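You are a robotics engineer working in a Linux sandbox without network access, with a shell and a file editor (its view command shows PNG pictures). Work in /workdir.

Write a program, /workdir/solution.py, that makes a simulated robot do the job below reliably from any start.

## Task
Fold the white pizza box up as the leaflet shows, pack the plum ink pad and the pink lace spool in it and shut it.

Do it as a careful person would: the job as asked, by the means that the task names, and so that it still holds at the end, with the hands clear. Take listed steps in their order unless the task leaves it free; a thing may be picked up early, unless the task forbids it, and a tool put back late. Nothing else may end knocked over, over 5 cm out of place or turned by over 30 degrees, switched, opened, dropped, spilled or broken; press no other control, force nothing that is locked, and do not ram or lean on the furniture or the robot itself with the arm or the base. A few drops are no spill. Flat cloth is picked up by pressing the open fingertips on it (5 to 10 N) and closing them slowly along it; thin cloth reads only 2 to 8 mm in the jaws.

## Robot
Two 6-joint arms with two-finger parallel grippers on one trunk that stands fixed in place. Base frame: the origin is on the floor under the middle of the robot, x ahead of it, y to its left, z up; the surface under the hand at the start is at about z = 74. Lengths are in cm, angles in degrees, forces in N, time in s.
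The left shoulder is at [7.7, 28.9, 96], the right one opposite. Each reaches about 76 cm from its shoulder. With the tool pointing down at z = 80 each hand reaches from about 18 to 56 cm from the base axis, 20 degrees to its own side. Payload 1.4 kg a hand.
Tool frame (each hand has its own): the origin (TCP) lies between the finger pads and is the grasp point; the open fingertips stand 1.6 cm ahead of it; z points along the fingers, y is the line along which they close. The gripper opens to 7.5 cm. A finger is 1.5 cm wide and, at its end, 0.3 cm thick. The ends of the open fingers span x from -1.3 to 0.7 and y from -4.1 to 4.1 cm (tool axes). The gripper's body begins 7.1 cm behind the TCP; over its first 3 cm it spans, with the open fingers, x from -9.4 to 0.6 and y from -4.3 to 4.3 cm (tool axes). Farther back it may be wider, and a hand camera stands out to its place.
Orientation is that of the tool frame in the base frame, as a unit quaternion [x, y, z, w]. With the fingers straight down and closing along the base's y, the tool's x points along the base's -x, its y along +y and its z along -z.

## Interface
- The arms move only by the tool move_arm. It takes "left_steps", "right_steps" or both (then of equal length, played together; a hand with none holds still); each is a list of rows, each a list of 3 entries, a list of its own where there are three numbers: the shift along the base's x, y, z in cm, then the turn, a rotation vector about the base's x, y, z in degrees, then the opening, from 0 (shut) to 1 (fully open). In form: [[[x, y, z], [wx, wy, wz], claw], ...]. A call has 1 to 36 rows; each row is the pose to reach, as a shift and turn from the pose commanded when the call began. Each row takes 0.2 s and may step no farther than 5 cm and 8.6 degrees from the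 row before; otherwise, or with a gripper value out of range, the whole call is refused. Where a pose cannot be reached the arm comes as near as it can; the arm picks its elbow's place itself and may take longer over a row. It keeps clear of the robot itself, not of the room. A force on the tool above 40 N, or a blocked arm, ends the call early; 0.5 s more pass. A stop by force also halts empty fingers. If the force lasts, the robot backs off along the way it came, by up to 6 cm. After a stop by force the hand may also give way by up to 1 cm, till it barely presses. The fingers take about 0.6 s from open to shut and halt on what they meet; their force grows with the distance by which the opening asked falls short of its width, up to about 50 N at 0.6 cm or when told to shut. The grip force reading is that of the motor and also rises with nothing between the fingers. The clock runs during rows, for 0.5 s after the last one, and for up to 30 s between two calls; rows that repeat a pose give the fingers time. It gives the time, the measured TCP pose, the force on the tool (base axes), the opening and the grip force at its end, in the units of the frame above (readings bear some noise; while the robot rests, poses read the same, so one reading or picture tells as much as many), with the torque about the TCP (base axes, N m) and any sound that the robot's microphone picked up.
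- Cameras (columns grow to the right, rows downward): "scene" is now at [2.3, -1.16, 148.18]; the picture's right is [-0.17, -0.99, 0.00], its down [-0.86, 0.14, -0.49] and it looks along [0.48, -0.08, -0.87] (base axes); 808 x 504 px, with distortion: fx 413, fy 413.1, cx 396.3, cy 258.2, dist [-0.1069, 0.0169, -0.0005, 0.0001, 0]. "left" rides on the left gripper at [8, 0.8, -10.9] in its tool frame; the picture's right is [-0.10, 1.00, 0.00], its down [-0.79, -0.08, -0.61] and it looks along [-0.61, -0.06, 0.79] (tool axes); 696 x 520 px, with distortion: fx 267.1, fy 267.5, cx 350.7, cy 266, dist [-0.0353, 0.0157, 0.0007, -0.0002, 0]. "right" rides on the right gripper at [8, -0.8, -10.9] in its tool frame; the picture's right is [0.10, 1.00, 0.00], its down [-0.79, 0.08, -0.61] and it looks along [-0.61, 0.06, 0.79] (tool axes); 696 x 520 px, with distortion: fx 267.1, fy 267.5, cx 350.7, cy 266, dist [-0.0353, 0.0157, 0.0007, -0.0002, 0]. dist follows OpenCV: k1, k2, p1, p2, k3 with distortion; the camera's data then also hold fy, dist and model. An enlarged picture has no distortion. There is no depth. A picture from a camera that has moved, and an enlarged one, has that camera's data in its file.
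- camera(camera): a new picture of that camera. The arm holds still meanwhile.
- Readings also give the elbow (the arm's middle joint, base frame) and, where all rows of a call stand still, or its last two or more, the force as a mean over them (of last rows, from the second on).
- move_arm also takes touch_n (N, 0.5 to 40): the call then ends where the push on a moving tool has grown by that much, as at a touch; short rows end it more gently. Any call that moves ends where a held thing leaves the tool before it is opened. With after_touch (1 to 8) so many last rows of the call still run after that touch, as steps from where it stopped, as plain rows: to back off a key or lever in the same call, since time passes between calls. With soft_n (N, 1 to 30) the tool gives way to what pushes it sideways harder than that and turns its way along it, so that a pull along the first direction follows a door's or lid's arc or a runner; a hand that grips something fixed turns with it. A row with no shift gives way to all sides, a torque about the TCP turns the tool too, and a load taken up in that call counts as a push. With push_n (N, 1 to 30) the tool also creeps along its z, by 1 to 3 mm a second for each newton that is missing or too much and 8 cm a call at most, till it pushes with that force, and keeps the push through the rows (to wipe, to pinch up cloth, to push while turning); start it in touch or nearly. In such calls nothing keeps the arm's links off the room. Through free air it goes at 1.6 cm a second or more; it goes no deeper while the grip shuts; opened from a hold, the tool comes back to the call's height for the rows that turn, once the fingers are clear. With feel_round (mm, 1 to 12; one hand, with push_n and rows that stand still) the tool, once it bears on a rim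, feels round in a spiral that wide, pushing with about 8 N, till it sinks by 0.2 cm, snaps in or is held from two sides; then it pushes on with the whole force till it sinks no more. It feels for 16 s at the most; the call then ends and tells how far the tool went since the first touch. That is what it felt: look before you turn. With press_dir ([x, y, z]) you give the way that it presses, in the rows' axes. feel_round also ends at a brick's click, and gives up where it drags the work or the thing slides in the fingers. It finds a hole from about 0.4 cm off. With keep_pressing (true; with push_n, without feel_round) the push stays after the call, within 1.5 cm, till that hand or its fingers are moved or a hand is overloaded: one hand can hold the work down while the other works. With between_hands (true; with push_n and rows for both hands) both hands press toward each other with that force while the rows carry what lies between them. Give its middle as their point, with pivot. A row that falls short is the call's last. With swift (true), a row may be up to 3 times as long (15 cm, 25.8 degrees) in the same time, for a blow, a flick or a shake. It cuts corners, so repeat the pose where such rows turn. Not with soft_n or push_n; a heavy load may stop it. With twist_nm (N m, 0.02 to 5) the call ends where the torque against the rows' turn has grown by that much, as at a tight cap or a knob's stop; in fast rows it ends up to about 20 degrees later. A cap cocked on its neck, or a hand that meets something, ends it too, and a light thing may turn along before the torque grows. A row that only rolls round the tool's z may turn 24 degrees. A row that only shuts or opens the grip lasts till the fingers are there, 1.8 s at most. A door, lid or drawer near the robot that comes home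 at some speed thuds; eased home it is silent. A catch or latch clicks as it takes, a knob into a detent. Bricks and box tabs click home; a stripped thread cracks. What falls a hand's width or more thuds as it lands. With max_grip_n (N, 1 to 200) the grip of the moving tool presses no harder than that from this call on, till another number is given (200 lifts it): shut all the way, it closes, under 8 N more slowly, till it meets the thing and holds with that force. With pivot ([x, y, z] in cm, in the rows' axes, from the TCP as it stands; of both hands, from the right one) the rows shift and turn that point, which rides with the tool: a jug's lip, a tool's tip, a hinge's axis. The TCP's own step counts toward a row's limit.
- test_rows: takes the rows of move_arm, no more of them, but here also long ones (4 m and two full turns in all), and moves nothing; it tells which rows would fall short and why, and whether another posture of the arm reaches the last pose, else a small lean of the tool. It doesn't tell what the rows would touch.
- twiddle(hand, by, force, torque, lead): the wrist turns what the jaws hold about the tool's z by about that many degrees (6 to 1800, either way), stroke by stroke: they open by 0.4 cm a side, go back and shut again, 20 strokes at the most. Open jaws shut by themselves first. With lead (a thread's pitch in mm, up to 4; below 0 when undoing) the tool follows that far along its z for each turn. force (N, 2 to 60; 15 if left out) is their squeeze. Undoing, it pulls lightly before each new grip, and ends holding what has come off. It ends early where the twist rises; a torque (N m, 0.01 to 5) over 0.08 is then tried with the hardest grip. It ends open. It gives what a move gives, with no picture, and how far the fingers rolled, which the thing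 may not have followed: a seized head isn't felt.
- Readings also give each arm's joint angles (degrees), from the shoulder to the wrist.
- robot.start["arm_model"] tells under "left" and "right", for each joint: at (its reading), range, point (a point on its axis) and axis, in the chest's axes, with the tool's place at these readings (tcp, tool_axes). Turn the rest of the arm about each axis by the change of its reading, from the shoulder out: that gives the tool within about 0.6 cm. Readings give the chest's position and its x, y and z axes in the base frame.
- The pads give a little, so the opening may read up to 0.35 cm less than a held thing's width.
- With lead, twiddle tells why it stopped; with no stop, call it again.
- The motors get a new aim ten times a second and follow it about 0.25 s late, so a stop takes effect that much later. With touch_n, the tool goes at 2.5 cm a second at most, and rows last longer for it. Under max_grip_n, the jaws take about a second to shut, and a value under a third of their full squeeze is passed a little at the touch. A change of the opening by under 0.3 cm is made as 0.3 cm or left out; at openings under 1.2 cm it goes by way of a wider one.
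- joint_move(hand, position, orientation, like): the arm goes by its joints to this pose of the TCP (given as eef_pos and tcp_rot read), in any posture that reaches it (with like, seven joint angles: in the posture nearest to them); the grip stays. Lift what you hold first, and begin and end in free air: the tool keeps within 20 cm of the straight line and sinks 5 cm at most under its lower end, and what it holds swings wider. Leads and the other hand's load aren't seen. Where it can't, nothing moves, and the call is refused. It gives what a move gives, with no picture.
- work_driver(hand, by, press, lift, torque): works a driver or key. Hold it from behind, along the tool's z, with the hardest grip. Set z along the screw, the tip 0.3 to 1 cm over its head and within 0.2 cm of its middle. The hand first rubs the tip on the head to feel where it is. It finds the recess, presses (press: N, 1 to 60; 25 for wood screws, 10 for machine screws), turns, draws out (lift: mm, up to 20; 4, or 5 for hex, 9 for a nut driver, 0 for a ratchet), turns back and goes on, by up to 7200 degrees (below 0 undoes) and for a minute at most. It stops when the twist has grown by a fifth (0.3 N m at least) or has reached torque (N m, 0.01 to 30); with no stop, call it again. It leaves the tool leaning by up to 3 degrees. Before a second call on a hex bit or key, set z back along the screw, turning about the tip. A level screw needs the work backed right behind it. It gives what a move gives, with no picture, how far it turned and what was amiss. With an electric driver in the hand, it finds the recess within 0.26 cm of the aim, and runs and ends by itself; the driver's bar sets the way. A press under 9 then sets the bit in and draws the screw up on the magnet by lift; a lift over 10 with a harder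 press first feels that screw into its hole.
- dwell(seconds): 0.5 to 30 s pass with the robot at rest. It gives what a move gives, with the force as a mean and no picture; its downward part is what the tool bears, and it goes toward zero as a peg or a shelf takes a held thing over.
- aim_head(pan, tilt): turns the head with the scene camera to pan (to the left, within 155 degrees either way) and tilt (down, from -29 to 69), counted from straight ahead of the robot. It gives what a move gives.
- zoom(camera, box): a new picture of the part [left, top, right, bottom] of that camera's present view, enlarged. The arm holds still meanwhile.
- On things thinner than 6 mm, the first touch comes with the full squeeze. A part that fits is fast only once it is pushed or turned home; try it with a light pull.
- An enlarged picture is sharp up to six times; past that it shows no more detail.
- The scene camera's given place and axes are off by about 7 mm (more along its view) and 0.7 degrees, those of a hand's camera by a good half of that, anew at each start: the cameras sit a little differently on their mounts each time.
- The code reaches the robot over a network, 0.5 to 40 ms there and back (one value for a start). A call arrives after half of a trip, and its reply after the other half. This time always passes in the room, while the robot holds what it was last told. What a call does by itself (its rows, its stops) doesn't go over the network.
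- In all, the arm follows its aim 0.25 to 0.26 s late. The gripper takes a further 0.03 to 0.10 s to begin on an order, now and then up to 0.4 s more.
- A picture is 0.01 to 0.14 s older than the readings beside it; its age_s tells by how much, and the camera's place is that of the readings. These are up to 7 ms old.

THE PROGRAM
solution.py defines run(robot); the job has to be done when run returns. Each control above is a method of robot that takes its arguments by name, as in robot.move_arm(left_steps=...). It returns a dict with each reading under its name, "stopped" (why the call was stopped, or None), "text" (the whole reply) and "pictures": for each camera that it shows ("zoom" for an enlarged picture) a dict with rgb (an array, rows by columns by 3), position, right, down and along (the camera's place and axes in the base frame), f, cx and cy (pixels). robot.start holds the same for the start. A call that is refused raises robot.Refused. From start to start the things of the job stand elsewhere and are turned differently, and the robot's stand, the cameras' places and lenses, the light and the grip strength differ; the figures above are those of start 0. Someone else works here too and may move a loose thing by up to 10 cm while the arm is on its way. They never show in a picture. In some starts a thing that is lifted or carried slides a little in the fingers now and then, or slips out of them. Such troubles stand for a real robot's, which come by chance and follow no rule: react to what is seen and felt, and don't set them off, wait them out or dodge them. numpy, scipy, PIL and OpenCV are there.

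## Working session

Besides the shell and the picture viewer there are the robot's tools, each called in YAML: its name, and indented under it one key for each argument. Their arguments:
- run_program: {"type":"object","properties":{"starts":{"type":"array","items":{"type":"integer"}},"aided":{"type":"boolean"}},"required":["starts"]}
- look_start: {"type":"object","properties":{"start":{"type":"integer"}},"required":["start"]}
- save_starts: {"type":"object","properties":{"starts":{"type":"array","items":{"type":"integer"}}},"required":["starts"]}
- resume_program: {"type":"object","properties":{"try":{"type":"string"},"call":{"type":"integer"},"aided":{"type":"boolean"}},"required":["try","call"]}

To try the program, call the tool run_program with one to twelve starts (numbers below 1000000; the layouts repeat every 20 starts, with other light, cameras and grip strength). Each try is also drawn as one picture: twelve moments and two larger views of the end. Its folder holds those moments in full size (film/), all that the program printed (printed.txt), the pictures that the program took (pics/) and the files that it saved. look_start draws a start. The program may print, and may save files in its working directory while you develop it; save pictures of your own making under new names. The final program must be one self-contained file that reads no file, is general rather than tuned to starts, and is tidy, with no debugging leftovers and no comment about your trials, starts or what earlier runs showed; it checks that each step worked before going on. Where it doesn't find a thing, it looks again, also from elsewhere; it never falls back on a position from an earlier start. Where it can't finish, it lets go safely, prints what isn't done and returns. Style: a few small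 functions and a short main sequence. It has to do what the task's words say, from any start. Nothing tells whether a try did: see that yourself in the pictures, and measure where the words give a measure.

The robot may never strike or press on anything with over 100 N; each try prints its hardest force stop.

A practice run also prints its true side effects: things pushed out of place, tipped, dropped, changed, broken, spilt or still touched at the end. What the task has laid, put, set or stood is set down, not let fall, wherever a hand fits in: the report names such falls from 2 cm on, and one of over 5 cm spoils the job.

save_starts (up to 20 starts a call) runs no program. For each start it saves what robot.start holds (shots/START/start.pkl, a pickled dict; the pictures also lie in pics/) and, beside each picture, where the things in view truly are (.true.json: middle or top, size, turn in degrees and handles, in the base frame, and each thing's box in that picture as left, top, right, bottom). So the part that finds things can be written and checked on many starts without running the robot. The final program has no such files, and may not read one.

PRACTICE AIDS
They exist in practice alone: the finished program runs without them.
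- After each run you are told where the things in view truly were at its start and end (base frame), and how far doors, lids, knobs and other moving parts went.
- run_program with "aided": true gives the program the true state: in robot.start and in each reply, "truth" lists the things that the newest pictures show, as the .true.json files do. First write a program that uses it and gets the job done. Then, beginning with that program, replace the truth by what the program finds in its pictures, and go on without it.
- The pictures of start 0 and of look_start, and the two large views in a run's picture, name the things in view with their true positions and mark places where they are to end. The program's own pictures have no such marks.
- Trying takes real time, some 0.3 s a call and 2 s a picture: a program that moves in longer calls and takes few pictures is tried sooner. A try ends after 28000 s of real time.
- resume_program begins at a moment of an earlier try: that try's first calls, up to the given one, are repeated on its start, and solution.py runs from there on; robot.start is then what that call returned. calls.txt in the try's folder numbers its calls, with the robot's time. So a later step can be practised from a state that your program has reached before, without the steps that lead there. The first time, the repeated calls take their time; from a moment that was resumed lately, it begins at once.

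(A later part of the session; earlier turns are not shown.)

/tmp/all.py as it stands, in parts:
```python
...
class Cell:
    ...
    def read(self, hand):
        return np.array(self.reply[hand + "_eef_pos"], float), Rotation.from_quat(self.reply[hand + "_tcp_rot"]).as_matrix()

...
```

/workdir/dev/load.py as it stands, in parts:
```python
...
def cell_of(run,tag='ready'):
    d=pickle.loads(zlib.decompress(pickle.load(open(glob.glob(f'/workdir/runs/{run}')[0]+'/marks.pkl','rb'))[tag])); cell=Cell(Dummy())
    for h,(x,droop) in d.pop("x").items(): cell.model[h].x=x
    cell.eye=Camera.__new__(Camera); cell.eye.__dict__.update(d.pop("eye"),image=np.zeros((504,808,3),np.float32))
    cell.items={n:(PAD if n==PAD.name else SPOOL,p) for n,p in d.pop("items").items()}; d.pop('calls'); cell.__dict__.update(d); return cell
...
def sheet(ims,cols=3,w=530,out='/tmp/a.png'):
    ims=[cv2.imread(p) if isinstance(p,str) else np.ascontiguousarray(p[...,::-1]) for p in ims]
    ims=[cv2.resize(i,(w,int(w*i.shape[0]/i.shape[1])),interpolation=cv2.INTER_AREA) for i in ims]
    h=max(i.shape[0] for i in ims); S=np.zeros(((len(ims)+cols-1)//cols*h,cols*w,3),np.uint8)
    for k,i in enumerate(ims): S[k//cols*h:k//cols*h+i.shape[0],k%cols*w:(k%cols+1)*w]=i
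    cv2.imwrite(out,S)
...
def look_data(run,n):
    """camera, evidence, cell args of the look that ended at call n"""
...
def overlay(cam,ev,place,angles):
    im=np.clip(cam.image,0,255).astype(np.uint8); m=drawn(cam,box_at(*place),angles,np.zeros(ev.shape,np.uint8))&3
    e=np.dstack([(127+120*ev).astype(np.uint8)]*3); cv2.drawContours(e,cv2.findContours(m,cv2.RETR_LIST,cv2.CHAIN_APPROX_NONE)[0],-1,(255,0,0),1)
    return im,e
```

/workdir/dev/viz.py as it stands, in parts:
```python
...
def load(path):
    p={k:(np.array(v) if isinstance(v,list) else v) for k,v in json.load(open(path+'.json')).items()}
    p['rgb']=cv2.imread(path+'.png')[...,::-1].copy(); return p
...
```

```bash
cd /workdir && cat src/f_packing.py src/g_main.py; cat dev/debug.py; cat dev/x2.py dev/x3.py dev/x5.py; cat dev/b.py
```

```text
# ---------------------------------------------------------------- the items

SPOTS = {PAD.name: (2.6, 2.1), SPOOL.name: (-2.6, -3.8)}
LANE = ((-16.5, -32.0), (-16.0, -8.0))     # the way past the lid
GRIP_HEIGHT = 0.4


def is_packed(cell, item, place):
    """Whether the item lies in the tray, clear of where the wings and the flap come down."""
    u, v, _ = ((item.rim @ turn(place[2] * UP).T + [*place[:2], TABLE] - cell.box[0]) @ cell.box[1]).T
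    return abs(u).max() < 7.8 and v.min() > -8.2 and v.max() < 6.8


def hand_view(cell, hand):
    cam = Camera(cell.call("camera", camera=hand)["pictures"][hand])
    return cell.model[hand].camera(cam, cell.read(hand))


def views(cell, item):
    """Pictures of the item's side of the table, then of the rest of it, then from the hands."""
    s = SIGN[item.hand]
    for sides in ((12 * s, 52 * s), (-22, 22), (-12 * s, -52 * s)):
        yield cell.picture(np.array([(x, y, TABLE) for x in (22, 62) for y in sides]))
    for hand, way in (("left", cell.way((0, 4, 15), attitude(90, 10), OPEN)),
                      (item.hand, way_in(WORLD, (36, 38 * s, 17), attitude(180, 10), OPEN))):
        cell.go(hand, cell.swing(hand, way) + [way])
        view = hand_view(cell, hand)
        cell.park(hand)
        yield view


def locate(cell, item):
    for view in views(cell, item):
        place = find_item(view, item)
        if place is not None:
            cell.items[item.name] = (item, place)
            return place
    raise Stopped(f"the {item.name} is not in sight")


def over_item(cell, item, place, w, opening):
    """The hand upright over an item's middle, its fingertips w above the table."""
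    def margin(way):
        q = joints(item.hand, *cell.model[item.hand].order(way))
        return min(np.minimum(q - LIMITS[:, 0], LIMITS[:, 1] - q).min(), 12)

    turns = (0, 180) if item is PAD else (0, 30, 60)
    azimuths = [(place[2] + 90) % 180 - 90 + 90 * SIGN[item.hand] if item is PAD else 90 * SIGN[item.hand]]
    options = [attitude(azimuths[0] + SIGN[item.hand] * more, 0, tilt) for tilt in (0, 5, -5, 10, -10) for more in turns]
    R = max(options, key=lambda R: margin(way_in(WORLD, (*place[:2], 1), R)))
    return way_in(WORLD, np.array([*place[:2], w]) + 0.9 * R[:, 0], R, opening)


def pick(cell, item):
    hand, place = item.hand, locate(cell, item)
    for _ in range(4):
        cell.go(hand, cell.swing(hand, over_item(cell, item, place, 8, OPEN)))
        cell.go(hand, [over_item(cell, item, place, 4.5, OPEN)] * 2)
        before, place = place, find_item(hand_view(cell, hand), item, place)
        if place is None:
            raise Stopped(f"the {item.name} is gone")
        if math.dist(place[:2], before[:2]) < 1.5:
            break
    cell.go(hand, [over_item(cell, item, place, w, OPEN) for w in (3, GRIP_HEIGHT, GRIP_HEIGHT)], cm=1)
    cell.go(hand, [over_item(cell, item, place, GRIP_HEIGHT, 0)] * 7, max_grip_n=14)
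    check_grip(cell, item)
    del cell.items[item.name]
    return place


def check_grip(cell, item):
    if abs(cell.width(item.hand) - item.width) > 0.8:
        raise Stopped(f"the {item.name} is not in the fingers")


def low_route(cell, stops):
    """Points (x, y, height) along these stops, just high enough to clear the box and the other item."""
    points = np.vstack([np.linspace(a, b, int(math.dist(a, b) / 1.5) + 2) for a, b in zip(stops, stops[1:])])
    tops = np.vstack([rim_of(cell.box, cell.angles), *([*place[:2], TABLE + item.height] for item, place in cell.items.values())])
    near = np.linalg.norm(points[:, None] - tops[:, :2], axis=2) < 6.5
    over_trunk = np.interp(points[:, 0], (26, 30), (4.8, 2))
    return np.column_stack([points, np.maximum(np.where(near, tops[:, 2] - TABLE, 0).max(1), over_trunk) + 1.3])


def bring(cell, item, start, stops, end, level):
    """Carries the item that is held from start by the stops to end, and sets it down there."""
    hand, first, last = item.hand, over_item(cell, item, start, GRIP_HEIGHT, 0), over_item(cell, item, end, GRIP_HEIGHT + level, 0)
    route = low_route(cell, [start[:2], *stops, end[:2]])
    turns = np.linspace(joints(hand, first.p, first.R)[5], joints(hand, last.p, last.R)[5], len(route))
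    ways = []
    for (x, y, w), share, roll in zip(route, np.linspace(0, 1, len(route)), turns):
        q = joints(hand, first.p + (x - start[0], y - start[1], 0), first.R)
        R = links(hand, np.r_[q[:5], roll]).R if share < 1 else last.R
        ways.append(way_in(WORLD, np.array([x, y, w + GRIP_HEIGHT]) + 0.9 * R[:, 0], R))
    cell.go(hand, ways, cm=2)
    check_grip(cell, item)
    cell.go(hand, [last._replace(p=last.p + 0.8 * UP)], cm=1.5)
    check_grip(cell, item)
    cell.go(hand, [last._replace(force=-3 * UP)] * 2, cm=0.4)
    loose = last._replace(opening=item.width + 1.3)
    clear = loose._replace(p=last.p + 7 * UP)
    cell.go(hand, [loose] * 4 + [clear, cell.raised(hand, clear)], cm=2)
    cell.park(hand)


def put_aside(cell, item):
    """Moves an item that lies where the blank is to be folded to a bare spot beside that."""
    start, s = pick(cell, item), SIGN[item.hand]
    x, y = GRID[..., 0], GRID[..., 1]
    merit = np.minimum(cell.bare, 6) - 0.03 * abs(x - start[0]) - abs(s * y - 35) / 4 - 9 * ((x > 52) | (x < cell.table_edge + 4) | (x < 28))
    end = np.array([*GRID[np.unravel_index(merit.argmax(), merit.shape)][:2], 0])
    bring(cell, item, start, [], end, 0)


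def try_packing(cell):
    """The poses that packing passes through; the weight of the item keeps them over the table."""
    for item, _ in cell.items.values():
        stops = [(*stop, 6) for stop in LANE if item is SPOOL] + [(*SPOTS[item.name], 1)]
        cell.go(item.hand, [cell.way(stop, attitude(90 * SIGN[item.hand]), OPEN, force=-1.5 * UP) for stop in stops])
        cell.park(item.hand)


def pack(cell, item):
    def on_table(u, v):
        return (cell.box[0] + cell.box[1] @ (u, v, 0))[:2]

    start = pick(cell, item)
    stops = [on_table(*stop) for stop in LANE] if ((start[:2] - cell.box[0][:2]) @ cell.box[1][:2, 1]) < -15 else []
    bring(cell, item, start, stops, np.array([*on_table(*SPOTS[item.name]), place_of(cell.box)[2]]), CARD)


# ---------------------------------------------------------------- the job

Step = namedtuple("Step", "what act limits clicks", defaults=[0])


def tray_steps():
    for s in (-1, 1):
        yield Step(f"crease the {SIDE[s]} side", partial(crease_side, s=s), {SIDE[s]: (7.5 + 1.5 * s, 125)})
    for s, side in SIDE.items():
        yield Step(f"bend the {side} side", partial(bend_side, s=s), {side: (22, 125)})
        yield Step(f"stand the {side} side up", partial(raise_side, s=s), {side: (87, 105)})
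    for hand in HANDS:
        for s in SIDE:
            yield Step(f"fold the {ear_name(s, hand)} in", partial(fold_ear, s=s, hand=hand), {ear_name(s, hand): (74, 110)})
    yield Step("lift the front", lift_front, {"front+inner": (8, 250)})
    yield Step("raise the front wall", raise_front, {"front": (25, 125), "front+front+inner": (76, 400)})
    yield Step("lock the inner wall", roll_front, {"front": (84, 96)}, clicks=1)


def lid_steps():
    yield Step("raise the back wall", raise_back, {"back": (30, 100)})
    for s in (-1, 1):
        yield Step(f"fold the {SIDE[s]} wing in", partial(fold_wing, s=s), {SIDE[s] + " wing": (83, 110)})
    yield Step("fold the flap in", fold_flap, {"flap": (50, 100)})


def back_off(cell, hand, aside):
    """Eases the hand, opens it a little and draws it back, so far aside from the other hand."""
    p, R = cell.model[hand].tool(joints(hand, *cell.read(hand)))
    here = Way(p + 0.2 * UP + aside * unit((p - cell.read(OTHER[hand])[0]) * [1, 1, 0]), R, cell.width(hand), TIP, np.zeros(3))
    loose = here._replace(opening=min(here.opening + 2, OPEN))
    back = loose._replace(p=here.p - 7 * R[:, 2] + UP)
    if math.dist(p, parked(hand).p) > 5:
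        cell.go(hand, [here, loose, loose, loose, back] + [cell.raised(hand, back)] * int(back.p[2] < TABLE + 12), cm=2)


def withdraw(cell):
    """Lets go of whatever the hands hold and takes them away, last the one that holds the box."""
    holder = cell.hold.hand if cell.hold else "left"
    for hand in (OTHER[holder], holder):
        for aside in (0, 3):
            with suppress(Stopped):
                back_off(cell, hand, aside)
            with suppress(Stopped):
                cell.park(hand)
                break
    cell.hold, cell.pinching = None, False


def is_done(cell, step):
    return cell.clicks >= step.clicks and all(low <= sum(cell.angles[name] for name in names.split("+")) <= high
                                              for names, (low, high) in step.limits.items())


def make_room(cell, act, berth=0.0):
    """Brings the box to where the arms have room for an act."""
    for _ in range(4):
        place = Rehearsal(cell, act, berth).best_place()
        if abs((place - place_of(cell.box)) * [1, 1, 0.4]).max() < 1:
            return
        carry(cell, place)


def achieve(cell, step):
    """Does a step till it is seen to be done."""
    for attempt in range(4):
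        if is_done(cell, step):
            return
        act = partial(step.act, attempt=attempt)
        try:
            make_room(cell, act)
            act(cell)
        except Stopped:
            withdraw(cell)
            with suppress(Stopped):
                cell.look(*dict.fromkeys("+".join(step.limits).split("+")))
    if not is_done(cell, step):
        raise Unfinished(step.what)


def persist(cell, what, attempt):
    """Repeats an attempt till it says that it has worked."""
    for _ in range(5):
        try:
            if attempt():
                return
        except Stopped:
            withdraw(cell)
    raise Unfinished(what)


def clear_away(cell, item):
    if SIGN[item.hand] * locate(cell, item)[1] > item.keep_off:
        return True
    put_aside(cell, item)
    return False


def stow(cell, item):
    if not cell.pinching:
        cell.look()
        if is_packed(cell, item, locate(cell, item)):
            del cell.items[item.name]
            return True
    make_room(cell, try_packing, berth=8)
    release_wall(cell)
    pack(cell, item)
    return False


def prepare(cell):
    persist(cell, "find the flat box", partial(survey, cell))
    for hand in HANDS:
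        persist(cell, f"measure the {hand} arm", partial(calibrate, cell, hand))
    for item in (PAD, SPOOL):
        persist(cell, f"move the {item.name} out of the way", partial(clear_away, cell, item))


def do_job(cell):
    for step in (*tray_steps(), *lid_steps()):
        achieve(cell, step)
    for item in (PAD, SPOOL):
        persist(cell, f"pack the {item.name}", partial(stow, cell, item))
    achieve(cell, Step("shut the lid", shut, {"back": (78, 100), "back+lid": (173, 195)}))


def run(robot):
    cell = Cell(robot)
    try:
        prepare(cell)
        do_job(cell)
    except Unfinished as step:
        withdraw(cell)
        print(f"Not done: {step}, and what comes after it.")


# ================================================================ DEV LAYER
import pickle, base64, zlib, time, signal
np.set_printoptions(precision=2, suppress=True, linewidth=200)
NAMES = {"left side": "far", "right side": "near", "left front ear": "far front ear", "right front ear": "near front ear", "left back ear": "far back ear", "right back ear": "near back ear", "front wall": "front", "wall top": "top", "inner wall": "inner", "back wall": "back", "lid": "lid", "lid flap": "flap", "left lid wing": "far wing", "right lid wing": "near wing"}
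SHORT = lambda n: n if " " not in n else "".join(w[0] for w in n.split())
class DBG: calls = 0; log = []; marks = {}; told = {}; verbose = 0; lines = []; looks = []
def say(*a, level=0):
    s = re.sub(r"\[ +", "[", re.sub(" +", " ", " ".join(map(str, a))))
    DBG.lines.append(s)
    if level <= DBG.verbose: print(s)
def truth(cell):
    t = cell.reply.get("truth") or []
    return {x["name"].replace("white pizza box ", ""): x for x in (t["things"] if isinstance(t, dict) else t)}
def true_place(cell):
    b = truth(cell).get("white pizza box")
    return None if not b or "centre" not in b else np.array([*b["centre"][:2], (b["yaw"] + 360) % 360 - 180, b["tilt"]])
def true_angles(cell):
    T = truth(cell); return {v: T[k]["now"] for k, v in NAMES.items() if k in T and "now" in T[k]}
_call = Cell.call
def call(self, control, **k):
    r = _call(self, control, **k); DBG.calls += 1
    A = true_angles(self); ch = {n: a for n, a in A.items() if abs(a - DBG.told.get(n, 0)) >= 1.5}; DBG.told.update(ch)
    import traceback
    where = "<".join(f.name for f in traceback.extract_stack()[::-1] if f.name not in ("call", "play", "move", "go", "<module>", "<lambda>", "run", "achieve", "_achieve", "look_", "do_job", "experiment", "persist", "prepare", "touch_", "bear_") and "solution" in f.filename)[:26]
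    DBG.log.append((DBG.calls, control, where, dict(self.aim), {a: b for a, b in r.items() if a not in ("pictures", "arm_model")}))
    heard = [l for l in r["text"].split("\n") if "heard" in l]
    if control == "move_arm":
        s = f"#{DBG.calls} {where}"
        for h in HANDS:
            if h + "_steps" in k and self.read(h)[0][2] < 90: s += f" {h[0].upper()}{self.box[1].T @ (self.model[h].tool(joints(h, *self.read(h)))[0] - self.box[0])}|{np.linalg.norm(r[h + '_wrist_force']):.0f} w{self.width(h):.1f}"
        say(s, true_place(self), *(f"{SHORT(n)}={a:.0f}" for n, a in ch.items()), *heard, level=2)
    if r["stopped"] or "out of reach" in r["text"]: say(f"#{DBG.calls} {where} STOP", (r["stopped"] or "")[:110], [l[:150] for l in r["text"].split("\n") if "out of reach" in l], level=1 if "left the tool" in (r["stopped"] or "") else 0)
    return r
Cell.call = call
_fit = fit_box
_play = Cell.play
def play(self, rows, options):
    left = _play(self, rows, options)
    if DBG.lines and re.match(r"#\d+ (raise_side|lift_edge|hold_down)", DBG.lines[-1]):
        h = next(iter(rows[0])); DBG.lines[-1] += re.sub(" +", " ", f" F{np.round(self.box[1].T @ self.feel(h, TIP)[1], 1)}")
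    return left
Cell.play = play
def fit_box(*a):
    out = _fit(*a); DBG.fit = out[2]; DBG.looks.append((DBG.calls, a[0].p, a[0].R, a[3:], out)); return out
_look = Cell.look
def look_(self, *free, **expected):
    try: return _look(self, *free, **expected)
    finally:
        A, tp = true_angles(self), true_place(self)
        say(f"#{DBG.calls} look", np.round(place_of(self.box), 1), "" if tp is None else np.round(place_of(self.box) - tp[:3], 1), f"fit {DBG.fit:.2f}", *(f"{SHORT(n)}={self.angles[n]:.0f}" + (f"/{A[n]:.0f}" if n in A else "") for n in (*free, *expected)), level=1)
Cell.look = look_
_touch = Cell.touch
def touch_(self, hand, way):
    z = self.model[hand].x[2]; _touch(self, hand, way); say(f"touch {hand} {self.model[hand].x[2] - z:.2f}", level=1)
Cell.touch = touch_
def mark(cell, tag):
    d = {k: v for k, v in cell.__dict__.items() if k not in ("robot", "reply", "model", "eye", "items")}
    d.update(x={h: (m.x, 0) for h, m in cell.model.items()}, eye={**cell.eye.__dict__, "image": None}, items={n: p for n, (_, p) in cell.items.items()}, calls=DBG.calls)
    DBG.marks[tag] = zlib.compress(pickle.dumps(d)); say("MARK", tag, DBG.calls, level=1)
def restore(cell, blob):
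    d = pickle.loads(zlib.decompress(blob))
    for h, (x, droop) in d.pop("x").items(): cell.model[h].x = x
    cell.eye = Camera.__new__(Camera); cell.eye.__dict__.update(d.pop("eye"), image=np.zeros((504, 808, 3), np.float32))
    cell.items = {n: (PAD if n == PAD.name else SPOOL, p) for n, p in d.pop("items").items()}
    DBG.calls = d.pop("calls"); cell.__dict__.update(d)
    return cell
def flush():
    pickle.dump(DBG.marks, open("marks.pkl", "wb")); pickle.dump((DBG.log, DBG.looks), open("log.pkl", "wb")); open("trace.txt", "w").write("\n".join(DBG.lines))
_Stopped_init = Stopped.__init__
def _stopped(self, *a): _Stopped_init(self, *a); say("Stopped:", str(a[0])[:60])
Stopped.__init__ = _stopped
_achieve = achieve
class Enough(Exception): pass
DBG.until = None
def achieve(cell, step):
    if is_done(cell, step): return
    n = DBG.calls
    try: _achieve(cell, step)
    finally:
        A = true_angles(cell)
        say(f"== {step.what} #{n}-{DBG.calls} at", np.round(place_of(cell.box)), *(f"{SHORT(k)}={cell.angles[k]:.0f}" + (f"/{A[k]:.0f}" if k in A else "") for k in "+".join(step.limits).split("+")))
    mark(cell, step.what)
    if DBG.until and DBG.until in step.what: raise Enough()
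_persist = persist
def persist(cell, what, attempt):
    n = DBG.calls; _persist(cell, what, attempt); say(f"== {what} #{n}-{DBG.calls}", level=0 if "pack" in what or DBG.calls - n > 40 else 1); mark(cell, what)
    if DBG.until and DBG.until in what: raise Enough()
def run(robot):
    import resource; resource.setrlimit(resource.RLIMIT_CPU, (1500, 1500))
    DBG.calls = 0; DBG.log = []; DBG.marks = {}; DBG.told = {}; DBG.lines = []; DBG.looks = []
    cell = Cell(robot); t = time.time()
    if STATE: restore(cell, base64.b64decode(STATE))
    try: experiment(cell)
    except (Unfinished, Stopped, Enough) as why: say("ENDED:", why)
    finally: say(f"calls {DBG.calls} real {time.time() - t:.0f}s"); flush()
def experiment(cell):
    DBG.verbose = 0
    do_job(cell)
def experiment(cell):
    DBG.verbose=-1
    try: prepare(cell); do_job(cell); print("ALL DONE", DBG.calls)
    except Unfinished as why: withdraw(cell); print("UNFINISHED", why, DBG.calls)
def experiment(cell):
    DBG.verbose = 0; DBG.until = "stand the near"
    do_job(cell)
#!/usr/bin/env python3
"""b.py exp.py [rundir tag]: src + dev layer + experiment -> solution.py"""
import sys,glob,pickle,base64,zlib
src=''.join(open(f).read() for f in sorted(glob.glob('/workdir/src/*.py')))+open('/workdir/dev/debug.py').read()
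state=None
if len(sys.argv)>2:
    blob=pickle.load(open(glob.glob(f'/workdir/runs/{sys.argv[2]}')[0]+'/marks.pkl','rb'))[sys.argv[3]]
    state=base64.b64encode(blob); print('resume call',pickle.loads(zlib.decompress(blob))['calls'],len(state))
src+=f'STATE={state!r}\n'+open('/workdir/dev/'+sys.argv[1]).read()
compile(src,'solution.py','exec'); open('/workdir/solution.py','w').write(src)
```

```bash
cd /workdir && grep "==\|Stopped\|look\|STOP" runs/089_start30/trace.txt | cut -c1-170 | head -150; cat dev/load.py; cat dev/tr.sh
```

```text
#6 look [27.5 2.2 2.5] [-0.6 2. -0.5] fit 0.98
== find the flat box #0-7
#37 look [27.5 2.2 2.5] [-0.6 2. -0.5] fit 1.00
== measure the left arm #7-37
#67 look [27.5 2.2 2.5] [-0.6 2. -0.5] fit 1.00
== measure the right arm #37-67
== move the plum ink pad out of the way #67-80
== move the pink lace spool out of the way #80-81
#83 look [27.4 2.2 2.5] [-0.7 2. -0.5] fit 1.00
#93 look [33.4 4.7 9.8] [-0.7 2. -0.2] fit 1.00
#95 look [33.4 4.7 9.8] [-0.7 2. -0.2] fit 1.00
#117 look [33.6 4.9 10.1] [-0.7 2. -0.9] fit 1.00 far=-0 near=8
== crease the near side #81-117 at [34. 5. 10.] near=8
#119 look [33.6 4.9 10.3] [-0.7 2. -0.7] fit 1.00
#134 look [33.8 5. 9.1] [-0.6 1.9 -0.9] fit 1.00 near=26 far=7
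#136 look [33.8 5. 9.1] [-0.6 1.9 -0.9] fit 1.00
#149 look [33.8 5.1 8.9] [-0.6 2. -1.1] fit 1.00 near=31 far=17/19
== crease the far side #117-149 at [34. 5. 9.] far=17/19
#151 look [33.7 5.1 8.9] [-0.7 2. -1.1] fit 1.00
#162 look [31.7 5.3 9.2] [-0.7 2. -0.8] fit 1.00
#164 look [31.7 5.3 9.2] [-0.7 2. -0.8] fit 1.00
#176 look [31.9 5.4 9.2] [-0.6 2. -0.8] fit 1.00 far=53/53
== bend the far side #149-176 at [32. 5. 9.] far=53/53
#178 look [31.8 5.4 9.2] [-0.7 2. -0.8] fit 1.00
#199 look [32. 5.7 9.4] [-0.6 2. -0.6] fit 1.00 far=94/94 ffe=-39/-39 fbe=-40
== stand the far side up #176-199 at [32. 6. 9.] far=94/94
#201 look [32. 5.7 9.4] [-0.6 2. -0.6] fit 1.00
#207 look [38.4 15.3 -5.2] [-0.6 1.9 -0.2] fit 1.00
#209 look [38.4 15.3 -5.2] [-0.6 1.9 -0.2] fit 1.00
#228 look [38.5 15.3 -5.2] [-0.5 1.9 -0.2] fit 1.00 near=60/59 nfe=0/0 nbe=0/1
#230 look [38.5 15.3 -5.2] [-0.5 1.9 -0.2] fit 1.00
#248 look [38.5 15.3 -5.2] [-0.5 1.9 -0.2] fit 0.96 near=95/95 nfe=-43/-42 nbe=-43/-42
== stand the near side up #199-248 at [38. 15. -5.] near=95/95
#250 look [38.5 15.3 -5.2] [-0.5 1.9 -0.2] fit 0.97
#256 look [34.7 11.4 4.1] [-0.6 1.9 -0.9] fit 0.96
#258 look [34.7 11.4 4.1] [-0.6 1.9 -0.9] fit 0.95
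#271 look [34.8 11.4 4.1] [-0.5 1.9 -0.9] fit 0.95 far=91/92 ffe=90/90
== fold the far front ear in #248-271 at [35. 11. 4.] ffe=90/90
#273 look [34.8 11.4 4.1] [-0.5 1.9 -0.9] fit 0.95
#286 look [34.8 11.6 3.9] [-0.6 2. -1.1] fit 0.96 near=91/91 nfe=91/90
== fold the near front ear in #271-286 at [35. 12. 4.] nfe=91/90
#288 look [34.8 11.5 3.9] [-0.6 1.9 -1.1] fit 0.97
#294 look [34.4 10.5 2.6] [-0.6 1.9 -0.4] fit 0.96
#296 look [34.4 10.5 2.6] [-0.6 1.9 -0.4] fit 0.96
#310 look [34.4 10.5 2.6] [-0.6 2. -0.4] fit 0.96 far=91/91 fbe=90
== fold the far back ear in #286-310 at [34. 10. 3.] fbe=90
#312 look [34.4 10.5 2.6] [-0.6 2. -0.4] fit 0.96
#324 look [34.4 10.5 2.6] [-0.6 2. -0.4] fit 0.96 near=91/91 nbe=-42
#326 look [34.4 10.5 2.6] [-0.6 2. -0.4] fit 0.96
#338 look [34.4 10.5 2.6] [-0.6 2. -0.4] fit 0.96 near=91/91 nbe=-42
#340 look [34.4 10.5 2.6] [-0.6 2. -0.4] fit 0.96
#352 look [34.4 10.5 2.6] [-0.6 2. -0.4] fit 0.96 near=92/92 nbe=-35
#354 look [34.4 10.5 2.6] [-0.6 2. -0.4] fit 0.96
#366 look [34.4 10.4 2.6] [-0.6 1.9 -0.4] fit 0.96 near=91/92 nbe=92
== fold the near back ear in #310-366 at [34. 10. 3.] nbe=92
#368 look [34.4 10.4 2.6] [-0.6 1.9 -0.4] fit 0.96
#384 look [34.5 10.5 2.4] [-0.6 1.9 -0.6] fit 0.96 inner=10/3
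== lift the front #366-384 at [35. 11. 2.] front=0/-0 inner=10/3
#386 look [34.5 10.5 2.4] [-0.6 1.9 -0.6] fit 0.97
#392 look [36.2 9.3 -1.7] [-0.6 1.9 -0.7] fit 0.95
#394 look [36.2 9.3 -1.7] [-0.6 1.9 -0.7] fit 0.95
#406 look [36.3 9.6 -1.7] [-0.6 2. -0.7] fit 0.94 inner=19/4 front=48/52
== raise the front wall #384-406 at [36. 10. -2.] front=48/52 front=48/52 front=48/52 inner=19/4
#408 look [36.3 9.6 -1.7] [-0.6 2. -0.7] fit 0.95
#414 look [37.8 7.8 -4.6] [-0.6 1.9 -0.6] fit 0.93
#416 look [37.8 7.8 -4.4] [-0.6 1.9 -0.4] fit 0.92
Stopped: the hand is not where it should be
#422 back_off<withdraw STOP ['left hand out of reach, approached as far as the arm can: row 9 (row 9: joint 4 at its end (1 is at the shoulder); short by 0.5 cm and 0.0 d
Stopped: out of reach
#428 look [38.2 7.8 -4.2] [-0.6 1.9 -0.2] fit 0.93 front=78/52
#430 look [38.1 7.8 -4.4] [-0.7 1.9 -0.4] fit 0.91
#435 roll_front STOP stopped in row 16 (left hand): the held thing left the tool; the commanded pose is now the measured one []
#436 roll_front STOP stopped in row 11 (left hand): the held thing left the tool; the commanded pose is now the measured one []
#438 press<roll_front STOP stopped in row 10 (left hand): the held thing left the tool; the commanded pose is now the measured one []
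#445 press<roll_front STOP stopped in row 3 (left hand): the held thing left the tool; the commanded pose is now the measured one []
#452 look [37.5 7.5 -3.8] [-0.6 1.9 -0.8] fit 0.93 front=90/89
== lock the inner wall #406-452 at [38. 8. -4.] front=90/89
#454 look [37.6 7.5 -4. ] [-0.5 1.9 -1. ] fit 0.95
#467 look [37.6 8. -3.8] [-0.5 1.9 -0.8] fit 0.94 back=41/42 lid=4/3
== raise the back wall #452-467 at [38. 8. -4.] back=41/42
#470 look [39.5 16.7 0. ] [-0.4 2. 0. ] fit 0.93 back=42/42 lid=4/3
#478 look [39.5 16.7 0.5] [-0.5 1.9 -0.5] fit 0.86 back=40/41 lid=3/3 nw=91/90
== fold the near wing in #467-478 at [39. 17. 0.] nw=91/90
#481 look [36.6 13.8 -12.6] [-0.5 1.9 -0.6] fit 0.96 back=41/41 lid=2/3
#489 look [36.7 13.8 -12.6] [-0.5 1.9 -0.6] fit 0.96 back=42/41 lid=1/3 fw=88
== fold the far wing in #478-489 at [37. 14. -13.] fw=88
#492 look [37.3 8.8 -2.3] [-0.6 1.8 -0.3] fit 0.91 back=42/41 lid=1/3
#499 look [37.3 8.8 -2.3] [-0.6 1.9 -1.3] fit 0.87 back=43/41 lid=-0/3 flap=64
== fold the flap in #489-499 at [37. 9. -2.] flap=64
#502 look [38.6 7.4 3.5] [-0.6 1.8 -0.5] fit 0.83 back=42/41 lid=1/3
#505 look [38.6 7.4 3.7] [-0.6 1.8 -0.3] fit 0.83
#517 look [38.6 7.5 3.7] [-0.6 1.9 -0.3] fit 0.83
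== pack the plum ink pad #499-518
#519 look [38.6 7.4 3.7] [-0.6 1.8 -0.3] fit 0.82
#533 look [38.6 7.4 3.7] [-0.6 1.8 -0.3] fit 0.82
== pack the pink lace spool #518-535
#537 look [38.6 7.4 3.9] [-0.6 1.8 -0.1] fit 0.83
#551 look [38.7 7.1 5.1] [-0.7 1.1 0.1] fit 0.82 back=111 lid=69/95
#553 look [38.8 7.1 5.1] [-0.6 1.1 0.1] fit 0.82
#567 look [38.8 8.1 5.1] [-0.5 1.1 0.1] fit 0.82 back=113 lid=67/95
#569 look [38.8 8.1 5.1] [-0.5 1.1 0.1] fit 0.82
#585 look [41.3 10.2 5.3] [1.9 2.3 -0.7] fit 0.95 back=86 lid=77/95
#587 look [41.3 10.2 5.7] [1.9 2.3 -0.3] fit 0.96
#591 look [38.7 8.6 3.8] [-0.4 1.3 -1.2] fit 0.82 back=110/90 lid=72/92
#594 look [40.4 8. 5.1] [1.8 1.7 -0.9] fit 0.95
#596 look [40.4 8. 5.1] [1.8 1.7 -0.9] fit 0.95
#610 look [40.2 9.9 7.1] [1.8 2.4 -0.9] fit 0.98 back=78 lid=35/95
== shut the lid #535-610 at [40. 10. 7.] back=78 back=78 lid=35/95
"""exec this to get the final program's names (offline work)"""
import sys,pickle,json,glob,time
_src=''.join(open(f).read() for f in sorted(glob.glob('/workdir/src/*.py')))
open('/tmp/all.py','w').write(_src)
exec(compile(_src,'/tmp/all.py','exec'))
np.set_printoptions(precision=2,suppress=True,linewidth=200)
class Dummy:
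    start=pickle.load(open('/workdir/shots/17/start.pkl','rb'))
def states():
    """(step, angles before) through the job"""
    c=Cell(Dummy()); c.distances=np.full(GRID.shape[:2],50.0); out=[]
    for st in [*tray_steps(),*lid_steps(),Step('shut',shut,{})]:
        if 'bend the near' in st.what: continue
        out.append((st,dict(c.angles)))
        c.clicks=2*('front' in c.angles and c.angles['front']>85); r=Rehearsal(c,partial(st.act,attempt=0)); c.angles=r.angles
        if 'crease the far' in st.what: c.angles['near']=32
        if 'lift the front' in st.what: c.angles['front']=3
    return out
import zlib
def pic(path):
    p=json.load(open(path[:-4]+'.json')); p['rgb']=cv2.imread(path)[...,::-1].copy(); return p
def cell_of(run,tag='ready'):
    d=pickle.loads(zlib.decompress(pickle.load(open(glob.glob(f'/workdir/runs/{run}')[0]+'/marks.pkl','rb'))[tag])); cell=Cell(Dummy())
    for h,(x,droop) in d.pop("x").items(): cell.model[h].x=x
    cell.eye=Camera.__new__(Camera); cell.eye.__dict__.update(d.pop("eye"),image=np.zeros((504,808,3),np.float32))
    cell.items={n:(PAD if n==PAD.name else SPOOL,p) for n,p in d.pop("items").items()}; d.pop('calls'); cell.__dict__.update(d); return cell
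def log_of(run): return pickle.load(open(glob.glob(f'/workdir/runs/{run}')[0]+'/log.pkl','rb'))
def sheet(ims,cols=3,w=530,out='/tmp/a.png'):
    ims=[cv2.imread(p) if isinstance(p,str) else np.ascontiguousarray(p[...,::-1]) for p in ims]
    ims=[cv2.resize(i,(w,int(w*i.shape[0]/i.shape[1])),interpolation=cv2.INTER_AREA) for i in ims]
    h=max(i.shape[0] for i in ims); S=np.zeros(((len(ims)+cols-1)//cols*h,cols*w,3),np.uint8)
    for k,i in enumerate(ims): S[k//cols*h:k//cols*h+i.shape[0],k%cols*w:(k%cols+1)*w]=i
    cv2.imwrite(out,S)
import functools
@functools.lru_cache
def white_of(run):
    d=glob.glob(f'/workdir/runs/{run}')[0]; w=Camera(pic(sorted(glob.glob(d+'/pics/*zoom.png'))[0])).whiteness(); w=w[(w>.7)&(w<1.15)]
    c=np.percentile(w,90)
    for _ in range(2): c=np.median(w[w>0.93*c])
    return c
def look_data(run,n):
    """camera, evidence, cell args of the look that ended at call n"""
    log,looks=log_of(run); d=glob.glob(f'/workdir/runs/{run}')[0]
    k,p,R,args,out=[l for l in looks if l[0]==n][-1]
    i=[j for j,l in enumerate(looks) if l[0]==n][-1]
    zs=sorted(glob.glob(d+'/pics/*zoom.png'),key=lambda s:int(s.split('/')[-1].split('_')[0])); allz=[x[0] for x in log if x[1]=='zoom']
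    cam=Camera(pic(zs[len(zs)-len(allz)+allz.index(n)])).at(p,R)
    r=[x[4] for x in log if x[0]==n][0]
    arms=[links(h,joints(h,np.array(r[h+'_eef_pos']),Rotation.from_quat(r[h+'_tcp_rot']).as_matrix())) for h in HANDS]
    return cam,card_evidence(cam,hidden_by_robot(cam,arms),white_of(run)),args,out,r
def overlay(cam,ev,place,angles):
    im=np.clip(cam.image,0,255).astype(np.uint8); m=drawn(cam,box_at(*place),angles,np.zeros(ev.shape,np.uint8))&3
    e=np.dstack([(127+120*ev).astype(np.uint8)]*3); cv2.drawContours(e,cv2.findContours(m,cv2.RETR_LIST,cv2.CHAIN_APPROX_NONE)[0],-1,(255,0,0),1)
    return im,e
#!/bin/bash
# tr.sh run lo hi [exclude]
awk -v lo=$2 -v hi=$3 '{n=substr($1,2)+0} $1~/^#/{keep=(n>=lo&&n<=hi)} keep' /workdir/runs/$1*/trace.txt | grep -v "${4:-touch\|hold_down\|park\|stop_hold\|MARK}" | sed 's/STOP stopped in row \([0-9]*\) (\([a-z]*\) hand): the held thing left.*/left-tool \1 \2/; s/roll_front/rf/; s/raise_front/Rf/; s/\. /  /g; s/  */ /g' | cut -c1-150
```

```bash
cd /workdir && dev/tr.sh 089_start30 366 452 "touch\|park\|stop_hold\|MARK"; ls runs/089_start30; ls runs/089_start30/film
```

```text
#366 look [34.4 10.4 2.6] [-0.6 1.9 -0.4] fit 0.96 near=91/92 nbe=92
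== fold the near back ear in #310-366 at [34 10 3.] nbe=92
#367 hold_down<lift_front R[-0.21 -5.16 10.64]|4 w0.0 [35 8.5 3 0 ] F[ 0.3 1.9 -3 ]
#368 look [34.4 10.4 2.6] [-0.6 1.9 -0.4] fit 0.96
#369 hold_down<lift_front R[-0.1 -5.16 1.88]|5 w0.0 [35 8.5 3 0 ] F[ 0.1 2.3 -4.3]
#370 hold_down<lift_front R[-0.22 -5.13 1.63]|23 w0.0 [35 8.5 3 0 ] F[ 0.1 5 -18.5]
#371 hold_down<lift_front R[-0.22 -5.12 1.64]|22 w0.0 [35 8.5 3 0 ] F[ 0.1 4.3 -16.9]
#372 lift_edge<lift_front L[-0.05 15.85 2.85]|3 w6.0 [35 8.6 3 0 ] F[-1 0.8 4.2]
#375 lift_edge<lift_front L[-0.41 15.87 1.84]|12 w6.0 [35 8.6 3 0 ] F[ 1.7 -1.2 -8.8]
#376 lift_edge<lift_front L[-0.44 14.71 1.93]|18 w6.1 [35 8.6 3 0 ] F[ 2.3 -15.5 -10.6]
#377 lift_edge<lift_front L[-0.36 13.86 4.96]|14 w6.1 [35 8.6 3 0 ] front=2 top=17 inner=15 F[ 1.5 -12.3 -1.1]
#379 lift_edge<lift_front L[0.02 17.37 10.4 ]|3 w6.0 [35.1 8.6 3 0 ] top=6 inner=3 F[-3.7 1.1 12.6]
#384 look [34.5 10.5 2.4] [-0.6 1.9 -0.6] fit 0.96 inner=10/3
== lift the front #366-384 at [35 11 2.] front=0/-0 inner=10/3
#385 pinch_wall<carry<make_room L[8.3 -0.35 12.27]|6 w4.0 [35.1 8.6 3 0 ]
#386 look [34.5 10.5 2.4] [-0.6 1.9 -0.6] fit 0.97
#387 pinch_wall<carry<make_room L[8.58 -0.41 4.37]|3 w0.2 [35.1 8.6 3 0 ]
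#388 pinch_wall<carry<make_room L[8.58 -0.41 4.37]|3 w0.2 [35.1 8.6 3 0 ]
#389 carry<make_room L[10.07 -2.54 4.33]|5 w0.2 [36.8 7.4 -1 0 ]
#390 release_wall<carry<make_ro L[8.3 -0.14 11.91]|2 w3.0 [36.8 7.4 -1 0 ]
#392 look [36.2 9.3 -1.7] [-0.6 1.9 -0.7] fit 0.95
#393 hold_down<Rf R[-0.2 -1.92 10.58]|2 w0.0 [36.8 7.4 -1 0 ] F[ 0.3 3.4 -4.3]
#394 look [36.2 9.3 -1.7] [-0.6 1.9 -0.7] fit 0.95
#395 hold_down<Rf R[-0.41 -1.71 1.85]|4 w0.0 [36.8 7.5 -1 0 ] F[ 0.5 3 -4.7]
#396 hold_down<Rf R[-0.4 -1.78 1.47]|23 w0.0 [36.9 7.6 -1 0 ] F[ -0.4 4.1 -16.6]
#397 Rf L[-0.53 20.94 4.95]|3 w6.0 [36.9 7.6 -1 0 ]
#398 Rf L[-0.76 13.76 3.54]|5 w6.0 [36.9 7.6 -1 0 ] front=6 top=9 inner=6
#399 Rf L[-0.92 6.82 8.2 ]|26 w6.0 [36.9 7.6 -1 0 ] ffe=115 nfe=115 front=92 top=7
#401 Rf L[-0.73 19.86 14.34]|3 w6.0 [36.9 7.6 -1 0 ] ffe=90 nfe=90 front=52
#406 look [36.3 9.6 -1.7] [-0.6 2 -0.7] fit 0.94 inner=19/4 front=48/52
== raise the front wall #384-406 at [36 10 -2.] front=48/52 front=48/52 front=48/52 inner=19/4
#407 pinch_wall<carry<make_room L[8.32 0.04 12.39]|3 w4.0 [36.9 7.6 -1 0 ]
#408 look [36.3 9.6 -1.7] [-0.6 2 -0.7] fit 0.95
#409 pinch_wall<carry<make_room L[8.55 -0.25 4.35]|2 w0.2 [37 7.6 -1 0 ]
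#410 pinch_wall<carry<make_room L[8.55 -0.25 4.35]|2 w0.2 [37 7.6 -1 0 ]
#411 carry<make_room L[9.91 -2.51 4.33]|6 w0.2 [38.4 5.9 -4 0 ] far=91
#412 release_wall<carry<make_ro L[8.45 -0.4 12.03]|3 w3.0 [38.4 5.9 -4 0 ]
#414 look [37.8 7.8 -4.6] [-0.6 1.9 -0.6] fit 0.93
#415 hold_down<rf R[-1.48 -4.28 10.62]|2 w0.0 [38.4 5.9 -4 0 ] F[ 0.6 3.4 -4.6]
#416 look [37.8 7.8 -4.4] [-0.6 1.9 -0.4] fit 0.92
#417 hold_down<rf R[-1.17 -4.13 1.84]|4 w0.0 [38.4 5.9 -4 0 ] F[-0.1 1.7 -2.8]
#418 hold_down<rf R[-1.27 -4.23 1.5 ]|21 w0.0 [38.4 5.9 -4 0 ] F[ -0.7 1.9 -13 ]
#419 rf L[-5.17 20.48 4.65]|5 w4.0 [38.5 6 -4 0 ]
#420 rf L[-5.35 8.21 6.26]|13 w4.8 [38.5 6 -4 0 ] near=90 ffe=110 nfe=110 front=91 top=24 inner=15
#421 rf L[-4.91 6.2 5.36]|31 w3.3 [38.5 6 -4 0 ] ffe=107 nfe=107 top=65 inner=49
Stopped: the hand is not where it should be
#422 back_off<withdraw L[-2.77 6.23 10.33]|3 w5.3 [38.5 6 -4 0 ] ffe=90 nfe=90 front=56 top=41 inner=22
#422 back_off<withdraw STOP ['left hand out of reach, approached as far as the arm can: row 9 (row 9: joint 4 at its end (1 is at the shoulder); short
Stopped: out of reach
#425 back_off<withdraw [38.8 5.9 -4 0 ]
#428 look [38.2 7.8 -4.2] [-0.6 1.9 -0.2] fit 0.93 front=78/52
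#429 hold_down<rf R[-1.49 -4.45 10.34]|2 w0.0 [38.8 5.9 -4 0 ] F[ 0.2 1.2 -0.8]
#430 look [38.1 7.8 -4.4] [-0.7 1.9 -0.4] fit 0.91
#431 hold_down<rf R[-1.32 -4.32 1.8 ]|6 w0.0 [38.8 6 -4 0 ] F[ 0.3 3.3 -5.1]
#432 hold_down<rf R[-1.46 -4.35 1.5 ]|20 w0.0 [38.8 6.1 -4 0 ] F[ -0.2 4.1 -15.9]
#433 rf L[-5.4 20.57 4.88]|4 w4.0 [38.8 6.1 -4 0 ]
#434 rf L[-5.36 8.31 5.78]|7 w4.7 [38.9 6.1 -4 0 ] front=90
#435 rf L[-4.9 6.92 5.02]|2 w3.2 [38.7 6.2 -3 0 ] front=88 top=86 inner=40
#435 rf left-tool 16 left
#436 rf L[-5.17 6.93 4.48]|7 w3.1 R[-1.06 -3.97 1.84]|1 w0.0 [38.3 6.5 -4 0 ] nfe=91 front=90 top=96
#436 rf left-tool 11 left
#437 rf L[-5.02 6.58 4.03]|19 w3.0 R[-1.1 -4.27 1.44]|18 w0.0 [38.4 6.4 -4 0 ] top=98 inner=41
#438 press<rf L[-5.39 7.31 3.46]|2 w2.5 [38.3 6.5 -4 0 ] inner=58
#438 press<rf left-tool 10 left
#439 press<rf L[-5.23 7.07 3.47]|8 w2.5 R[-0.92 -4.26 1.43]|21 w0.0 [38.4 6.4 -4 0 ]
#440 press<rf L[-5.28 7.13 3.48]|3 w2.5 [38.4 6.4 -4 0 ]
#441 let_go<rf R[-1.51 -4.57 2.13]|2 w0.0 [38.4 6 -4 0 ]
#442 let_go<rf R[-1.56 -4.83 10.1 ]|3 w0.0 [38.4 6 -4 0 ]
#445 press<rf L[-5.09 6.43 3.74]|3 w2.2 [38.5 5.3 -4 0 ] front=88 top=83 inner=75
#445 press<rf left-tool 3 left
#446 press<rf L[-4.81 7.21 4.02]|6 w0.9 [38.7 5.4 -4 0 ] front=90 top=69 inner=109
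#447 press<rf L[-5.55 7.36 3.43]|18 w1.8 [38.1 5.7 -3 0 ] top=90 inner=90 heard: click, click
#448 press<rf L[-4.79 6.98 3.4 ]|2 w1.8 [38.1 5.6 -3 0 ]
#449 rf L[-4.88 6.48 14.51]|3 w6.0 [38.1 5.6 -3 0 ]
#452 look [37.5 7.5 -3.8] [-0.6 1.9 -0.8] fit 0.93 front=90/89
== lock the inner wall #406-452 at [38 8 -4.] front=90/89
calls.txt
film
film.png
log.pkl
marks.pkl
pics
printed.txt
solution.py
trace.txt
00_0s.png
01_43s.png
02_93s.png
03_135s.png
04_223s.png
05_352s.png
06_547s.png
07_716s.png
08_888s.png
09_1037s.png
10_1287s.png
11_1581s.png
```

```bash
cd /workdir && grep -n "roll_front\|lift the front\|raise the front\|lock the" runs/084_start23/trace.txt | cut -c1-170 | head -40
```

```text
367:== lift the front #337-372 at [40. 1. -5.] front=0/0 inner=9/2
368:MARK lift the front 372
383:== raise the front wall #372-387 at [40. 1. -4.] front=33/52
384:MARK raise the front wall 387
436:#433 hold_down<roll_front R[-1.31 -4.51 10.44]|2 w0.0 [39. 4.3 1. 0. ] F[ 0.3 2.9 -2.9]
438:#435 hold_down<roll_front R[-1.12 -4.37 1.78]|4 w0.0 [39. 4.4 1. 0. ] F[ 0.6 4. -4.8]
439:#436 hold_down<roll_front R[-1.39 -4.5 1.45]|16 w0.0 [39. 4.4 1. 0. ] F[ -0.3 5.2 -17.1]
440:#437 roll_front L[-4.66 11.41 6.59]|3 w6.6 [39. 4.4 1. 0. ] top=28
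441:#438 roll_front L[-4.62 7.32 7.67]|12 w6.7 [39. 4.3 2. 0. ] ffe=96 nfe=96 front=91 top=26
442:#439 roll_front L[-5.08 7.5 8.66]|1 w4.5 [38.6 1.1 7. 0. ] ffe=91 nfe=91 front=57 inner=2
443:#439 roll_front STOP stopped in row 7 (left hand): the held thing left the tool; the commanded pose is now the measured one []
444:#440 roll_front L[-4.22 7.07 7.45]|6 w3.8 R[-1.47 -4.46 1.33]|24 w0.0 [38.6 1.1 7. 0. ] front=65 top=18 inner=-1
445:#441 roll_front L[-4.12 5.54 4.91]|30 w3.5 [38.6 1.1 7. 0. ] nfe=88 front=48 top=75 inner=13
446:#442 press<roll_front L[-4.32 5.79 4.9 ]|29 w3.5 [38.6 1.1 7. 0. ] top=78 inner=10
447:#443 press<roll_front L[-4.35 5.95 4.95]|27 w3.5 [38.5 1.1 7. 0. ]
448:#444 let_go<roll_front R[-1.13 -3.53 3.06]|7 w0.0 [38.4 1.3 6. 11. ] near=89 ffe=90 nfe=86 top=91 inner=-0 back=-2
449:#445 let_go<roll_front R[-1.75 -4.33 9.95]|1 w0.0 [35.8 -1. -2. 12. ] far=89 near=81 nfe=64 nbe=82 front=21 top=70 inner=4 lid=-2
450:#445 let_go<roll_front STOP stopped in row 3 (left hand): the held thing left the tool; the commanded pose is now the measured one []
451:#446 let_go<roll_front L[-4.7 6.6 3.66]|1 w2.5 R[-1.55 -4.29 10.37]|5 w0.0 [35.7 -2.6 -2. 1. ] nfe=72 front=12 top=52 inner=2
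452:#447 park<let_go<roll_front [35.7 -2.7 -2. 1. ]
453:#449 press<roll_front L[-4.59 7.29 4.01]|4 w0.8 [36.1 -1.6 1. 0. ] front=15 top=62 inner=4
454:#450 press<roll_front L[-4.83 7.17 2.73]|12 w1.8 [36.1 -1.6 1. 0. ] front=0 top=79 inner=7
455:#451 press<roll_front L[-4.57 7.28 4.06]|4 w0.8 [35.5 -1.5 1. 0. ] front=18 top=59 inner=2 back=-0
456:#452 press<roll_front L[-4.91 7. 2.51]|11 w1.8 [35.4 -1.9 1. 0. ] front=-0 top=78 inner=6 lid=0
457:#453 press<roll_front L[-4.74 7.25 3.96]|5 w0.6 [35. -1.5 1. 0. ] front=17 top=62
458:#454 press<roll_front L[-5.02 7.1 2.36]|11 w1.8 [35. -1.5 1. 0. ] front=-0 top=84
459:#455 press<roll_front L[-4.64 7.21 4.09]|4 w0.9 [34.7 -1.5 1. 0. ] front=20 top=56 inner=2
460:#456 press<roll_front L[-4.93 7.12 2.18]|10 w1.8 [34.7 -1.6 1. 0. ] front=-0 top=78 inner=6
461:#457 press<roll_front L[-4.72 7.18 4.02]|5 w0.7 [34.3 -1.6 1. 0. ] front=18 top=60 inner=5
462:#458 press<roll_front L[-5.14 7. 1.97]|3 w1.8 [34. -2. 1. 0.] front=0 top=69
463:#459 roll_front L[-4.76 6.59 14.72]|2 w6.0 [34. -2. 1. 0.] front=16 top=50 inner=2
464:#460 park<roll_front [34. -2. 1. 0.]
466:#464 hold_down<roll_front R[-1.46 -4.4 10.46]|2 w0.0 [34. -2. 1. 0.] F[ 0.8 3.5 -3.6]
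468:#466 hold_down<roll_front R[-1.4 -4.38 1.78]|4 w0.0 [34. -2. 1. 0.] F[ 1.9 8.3 -10.3]
469:#467 hold_down<roll_front R[-1.57 -4.48 1.45]|25 w0.0 [34. -2. 1. 0.] F[ 0.1 5.7 -17.6]
470:#468 hold_down<roll_front R[-1.58 -4.48 1.5 ]|18 w0.0 [34. -2. 1. 0.] F[ -0.1 4.4 -15.7]
471:#469 roll_front L[-4.82 11.78 6.56]|5 w6.6 [34. -2. 1. 0.] front=26 top=60
472:#470 roll_front L[-4.96 6.84 9.13]|7 w6.6 [34. -2. 1. 0.] near=83 ffe=94 nfe=100 front=91 top=63
473:#471 roll_front L[-4.52 7.12 7.95]|5 w3.8 [34. -2. 1. 0.] near=85 ffe=90 top=73
474:#472 roll_front L[-3.89 3.16 4.29]|16 w3.2 [34. -2. 1. 0.] near=91 nfe=92 top=97 inner=35
```

```bash
cd /workdir && cat dev/evalfit.py; cat > /tmp/t1.py <<'E'
exec(open('/workdir/dev/load.py').read())
run='089_start30'; cell=cell_of(run,'pack the pink lace spool')
ims=[]
for n in (551,585,610):
    cam,ev,args,out,r=look_data(run,n)
    b=[x for x in r['truth'] if x['name']=='white pizza box'][0] if not isinstance(r['truth'],dict) else [x for x in r['truth']['things'] if x['name']=='white pizza box'][0]
    tp=np.array([b['centre'][0]-0.6,b['centre'][1]+1.9,(b['yaw']+360)%360-180-0.5])
    A={**cell.angles,'back':88,'lid':92,'flap':88}
    im,e=overlay(cam,ev,tp,A); ims+=[im,e]
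sheet(ims,cols=2,w=640)
E
python3 /tmp/t1.py
```

```text
"""evalfit.py thresh run...: refit all looks that have free creases, compare with truth"""
exec(open('/workdir/dev/load.py').read())
from collections import defaultdict
NAMES = {"left side": "far", "right side": "near", "left front ear": "far front ear", "right front ear": "near front ear", "left back ear": "far back ear", "right back ear": "near back ear", "front wall": "front", "wall top": "top", "inner wall": "inner", "back wall": "back", "lid": "lid", "lid flap": "flap", "left lid wing": "far wing", "right lid wing": "near wing"}
err=defaultdict(list); T=[]; dp=[]
for run in sys.argv[2:]:
    log,looks=log_of(run); marks=pickle.load(open(glob.glob(f'/workdir/runs/{run}')[0]+'/marks.pkl','rb'))
    obst=cell_of(run,list(marks)[-1]).obstacles if marks else np.zeros(GRID.shape[:2],np.uint8)
    obst=cv2.morphologyEx(obst,cv2.MORPH_CLOSE,np.ones((1,31)))
    seen={}; at={}
    for n,c,w,a,r in log:
        t=r.get('truth') or []; t=t['things'] if isinstance(t,dict) else t
        for x in t:
            if x['name'][16:] in NAMES and 'now' in x: seen[NAMES[x['name'][16:]]]=(x['now'],n)
            if x['name']=='white pizza box' and 'centre' in x: seen['place']=np.array([*x['centre'][:2],(x['yaw']+360)%360-180])
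        at[n]=dict(seen)
    mine=[]
    for l in looks:
        if not l[3][2]: continue
        n=l[0]; cam,ev,(place,angles,free),out,r=look_data(run,n)
        rows, columns = np.array([(20, 90), (20, 170), (80, 90), (80, 170)]).T
        lift = cv2.getPerspectiveTransform(np.float32([columns, rows]).T.copy(), np.float32(cam.pixels(GRID[rows, columns])))
        t=time.time(); new=fit_box(cam,ev,cv2.warpPerspective(obst, lift, cam.image.shape[1::-1]),place,angles,free); T.append(time.time()-t)
        if 'place' in at[n]: mine.append((n,out[0]-at[n]['place'],new[0]-at[n]['place'],new[2]))
        for k in free:
            if k in at[n] and n-at[n][k][1]<7:
                e=(out[1][k]-at[n][k][0],new[1][k]-at[n][k][0]); err[k].append(e)
                if abs(e[1])>float(sys.argv[1]): print(run,n,k,f'true {at[n][k][0]:.0f} old {out[1][k]:.0f} new {new[1][k]:.0f} fit {new[2]:.2f}')
    med=np.median([m[2] for m in mine],0)
    for n,o,w,f in mine:
        dp.append((o-med,w-med))
        if abs((w-med)*[1,1,.3]).max()>.45 or f<.9: print(run,n,'place',(o-med).round(1),(w-med).round(1),f'fit {f:.2f}')
for k,e in err.items(): e=np.array(e); print(k.ljust(15),len(e),'median',np.median(e,0).round(1),'max',abs(e).max(0).round(1))
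print('time',np.mean(T).round(1),np.max(T).round(1),'place',np.mean(dp,0).ravel(),np.std(dp,0).ravel())
```

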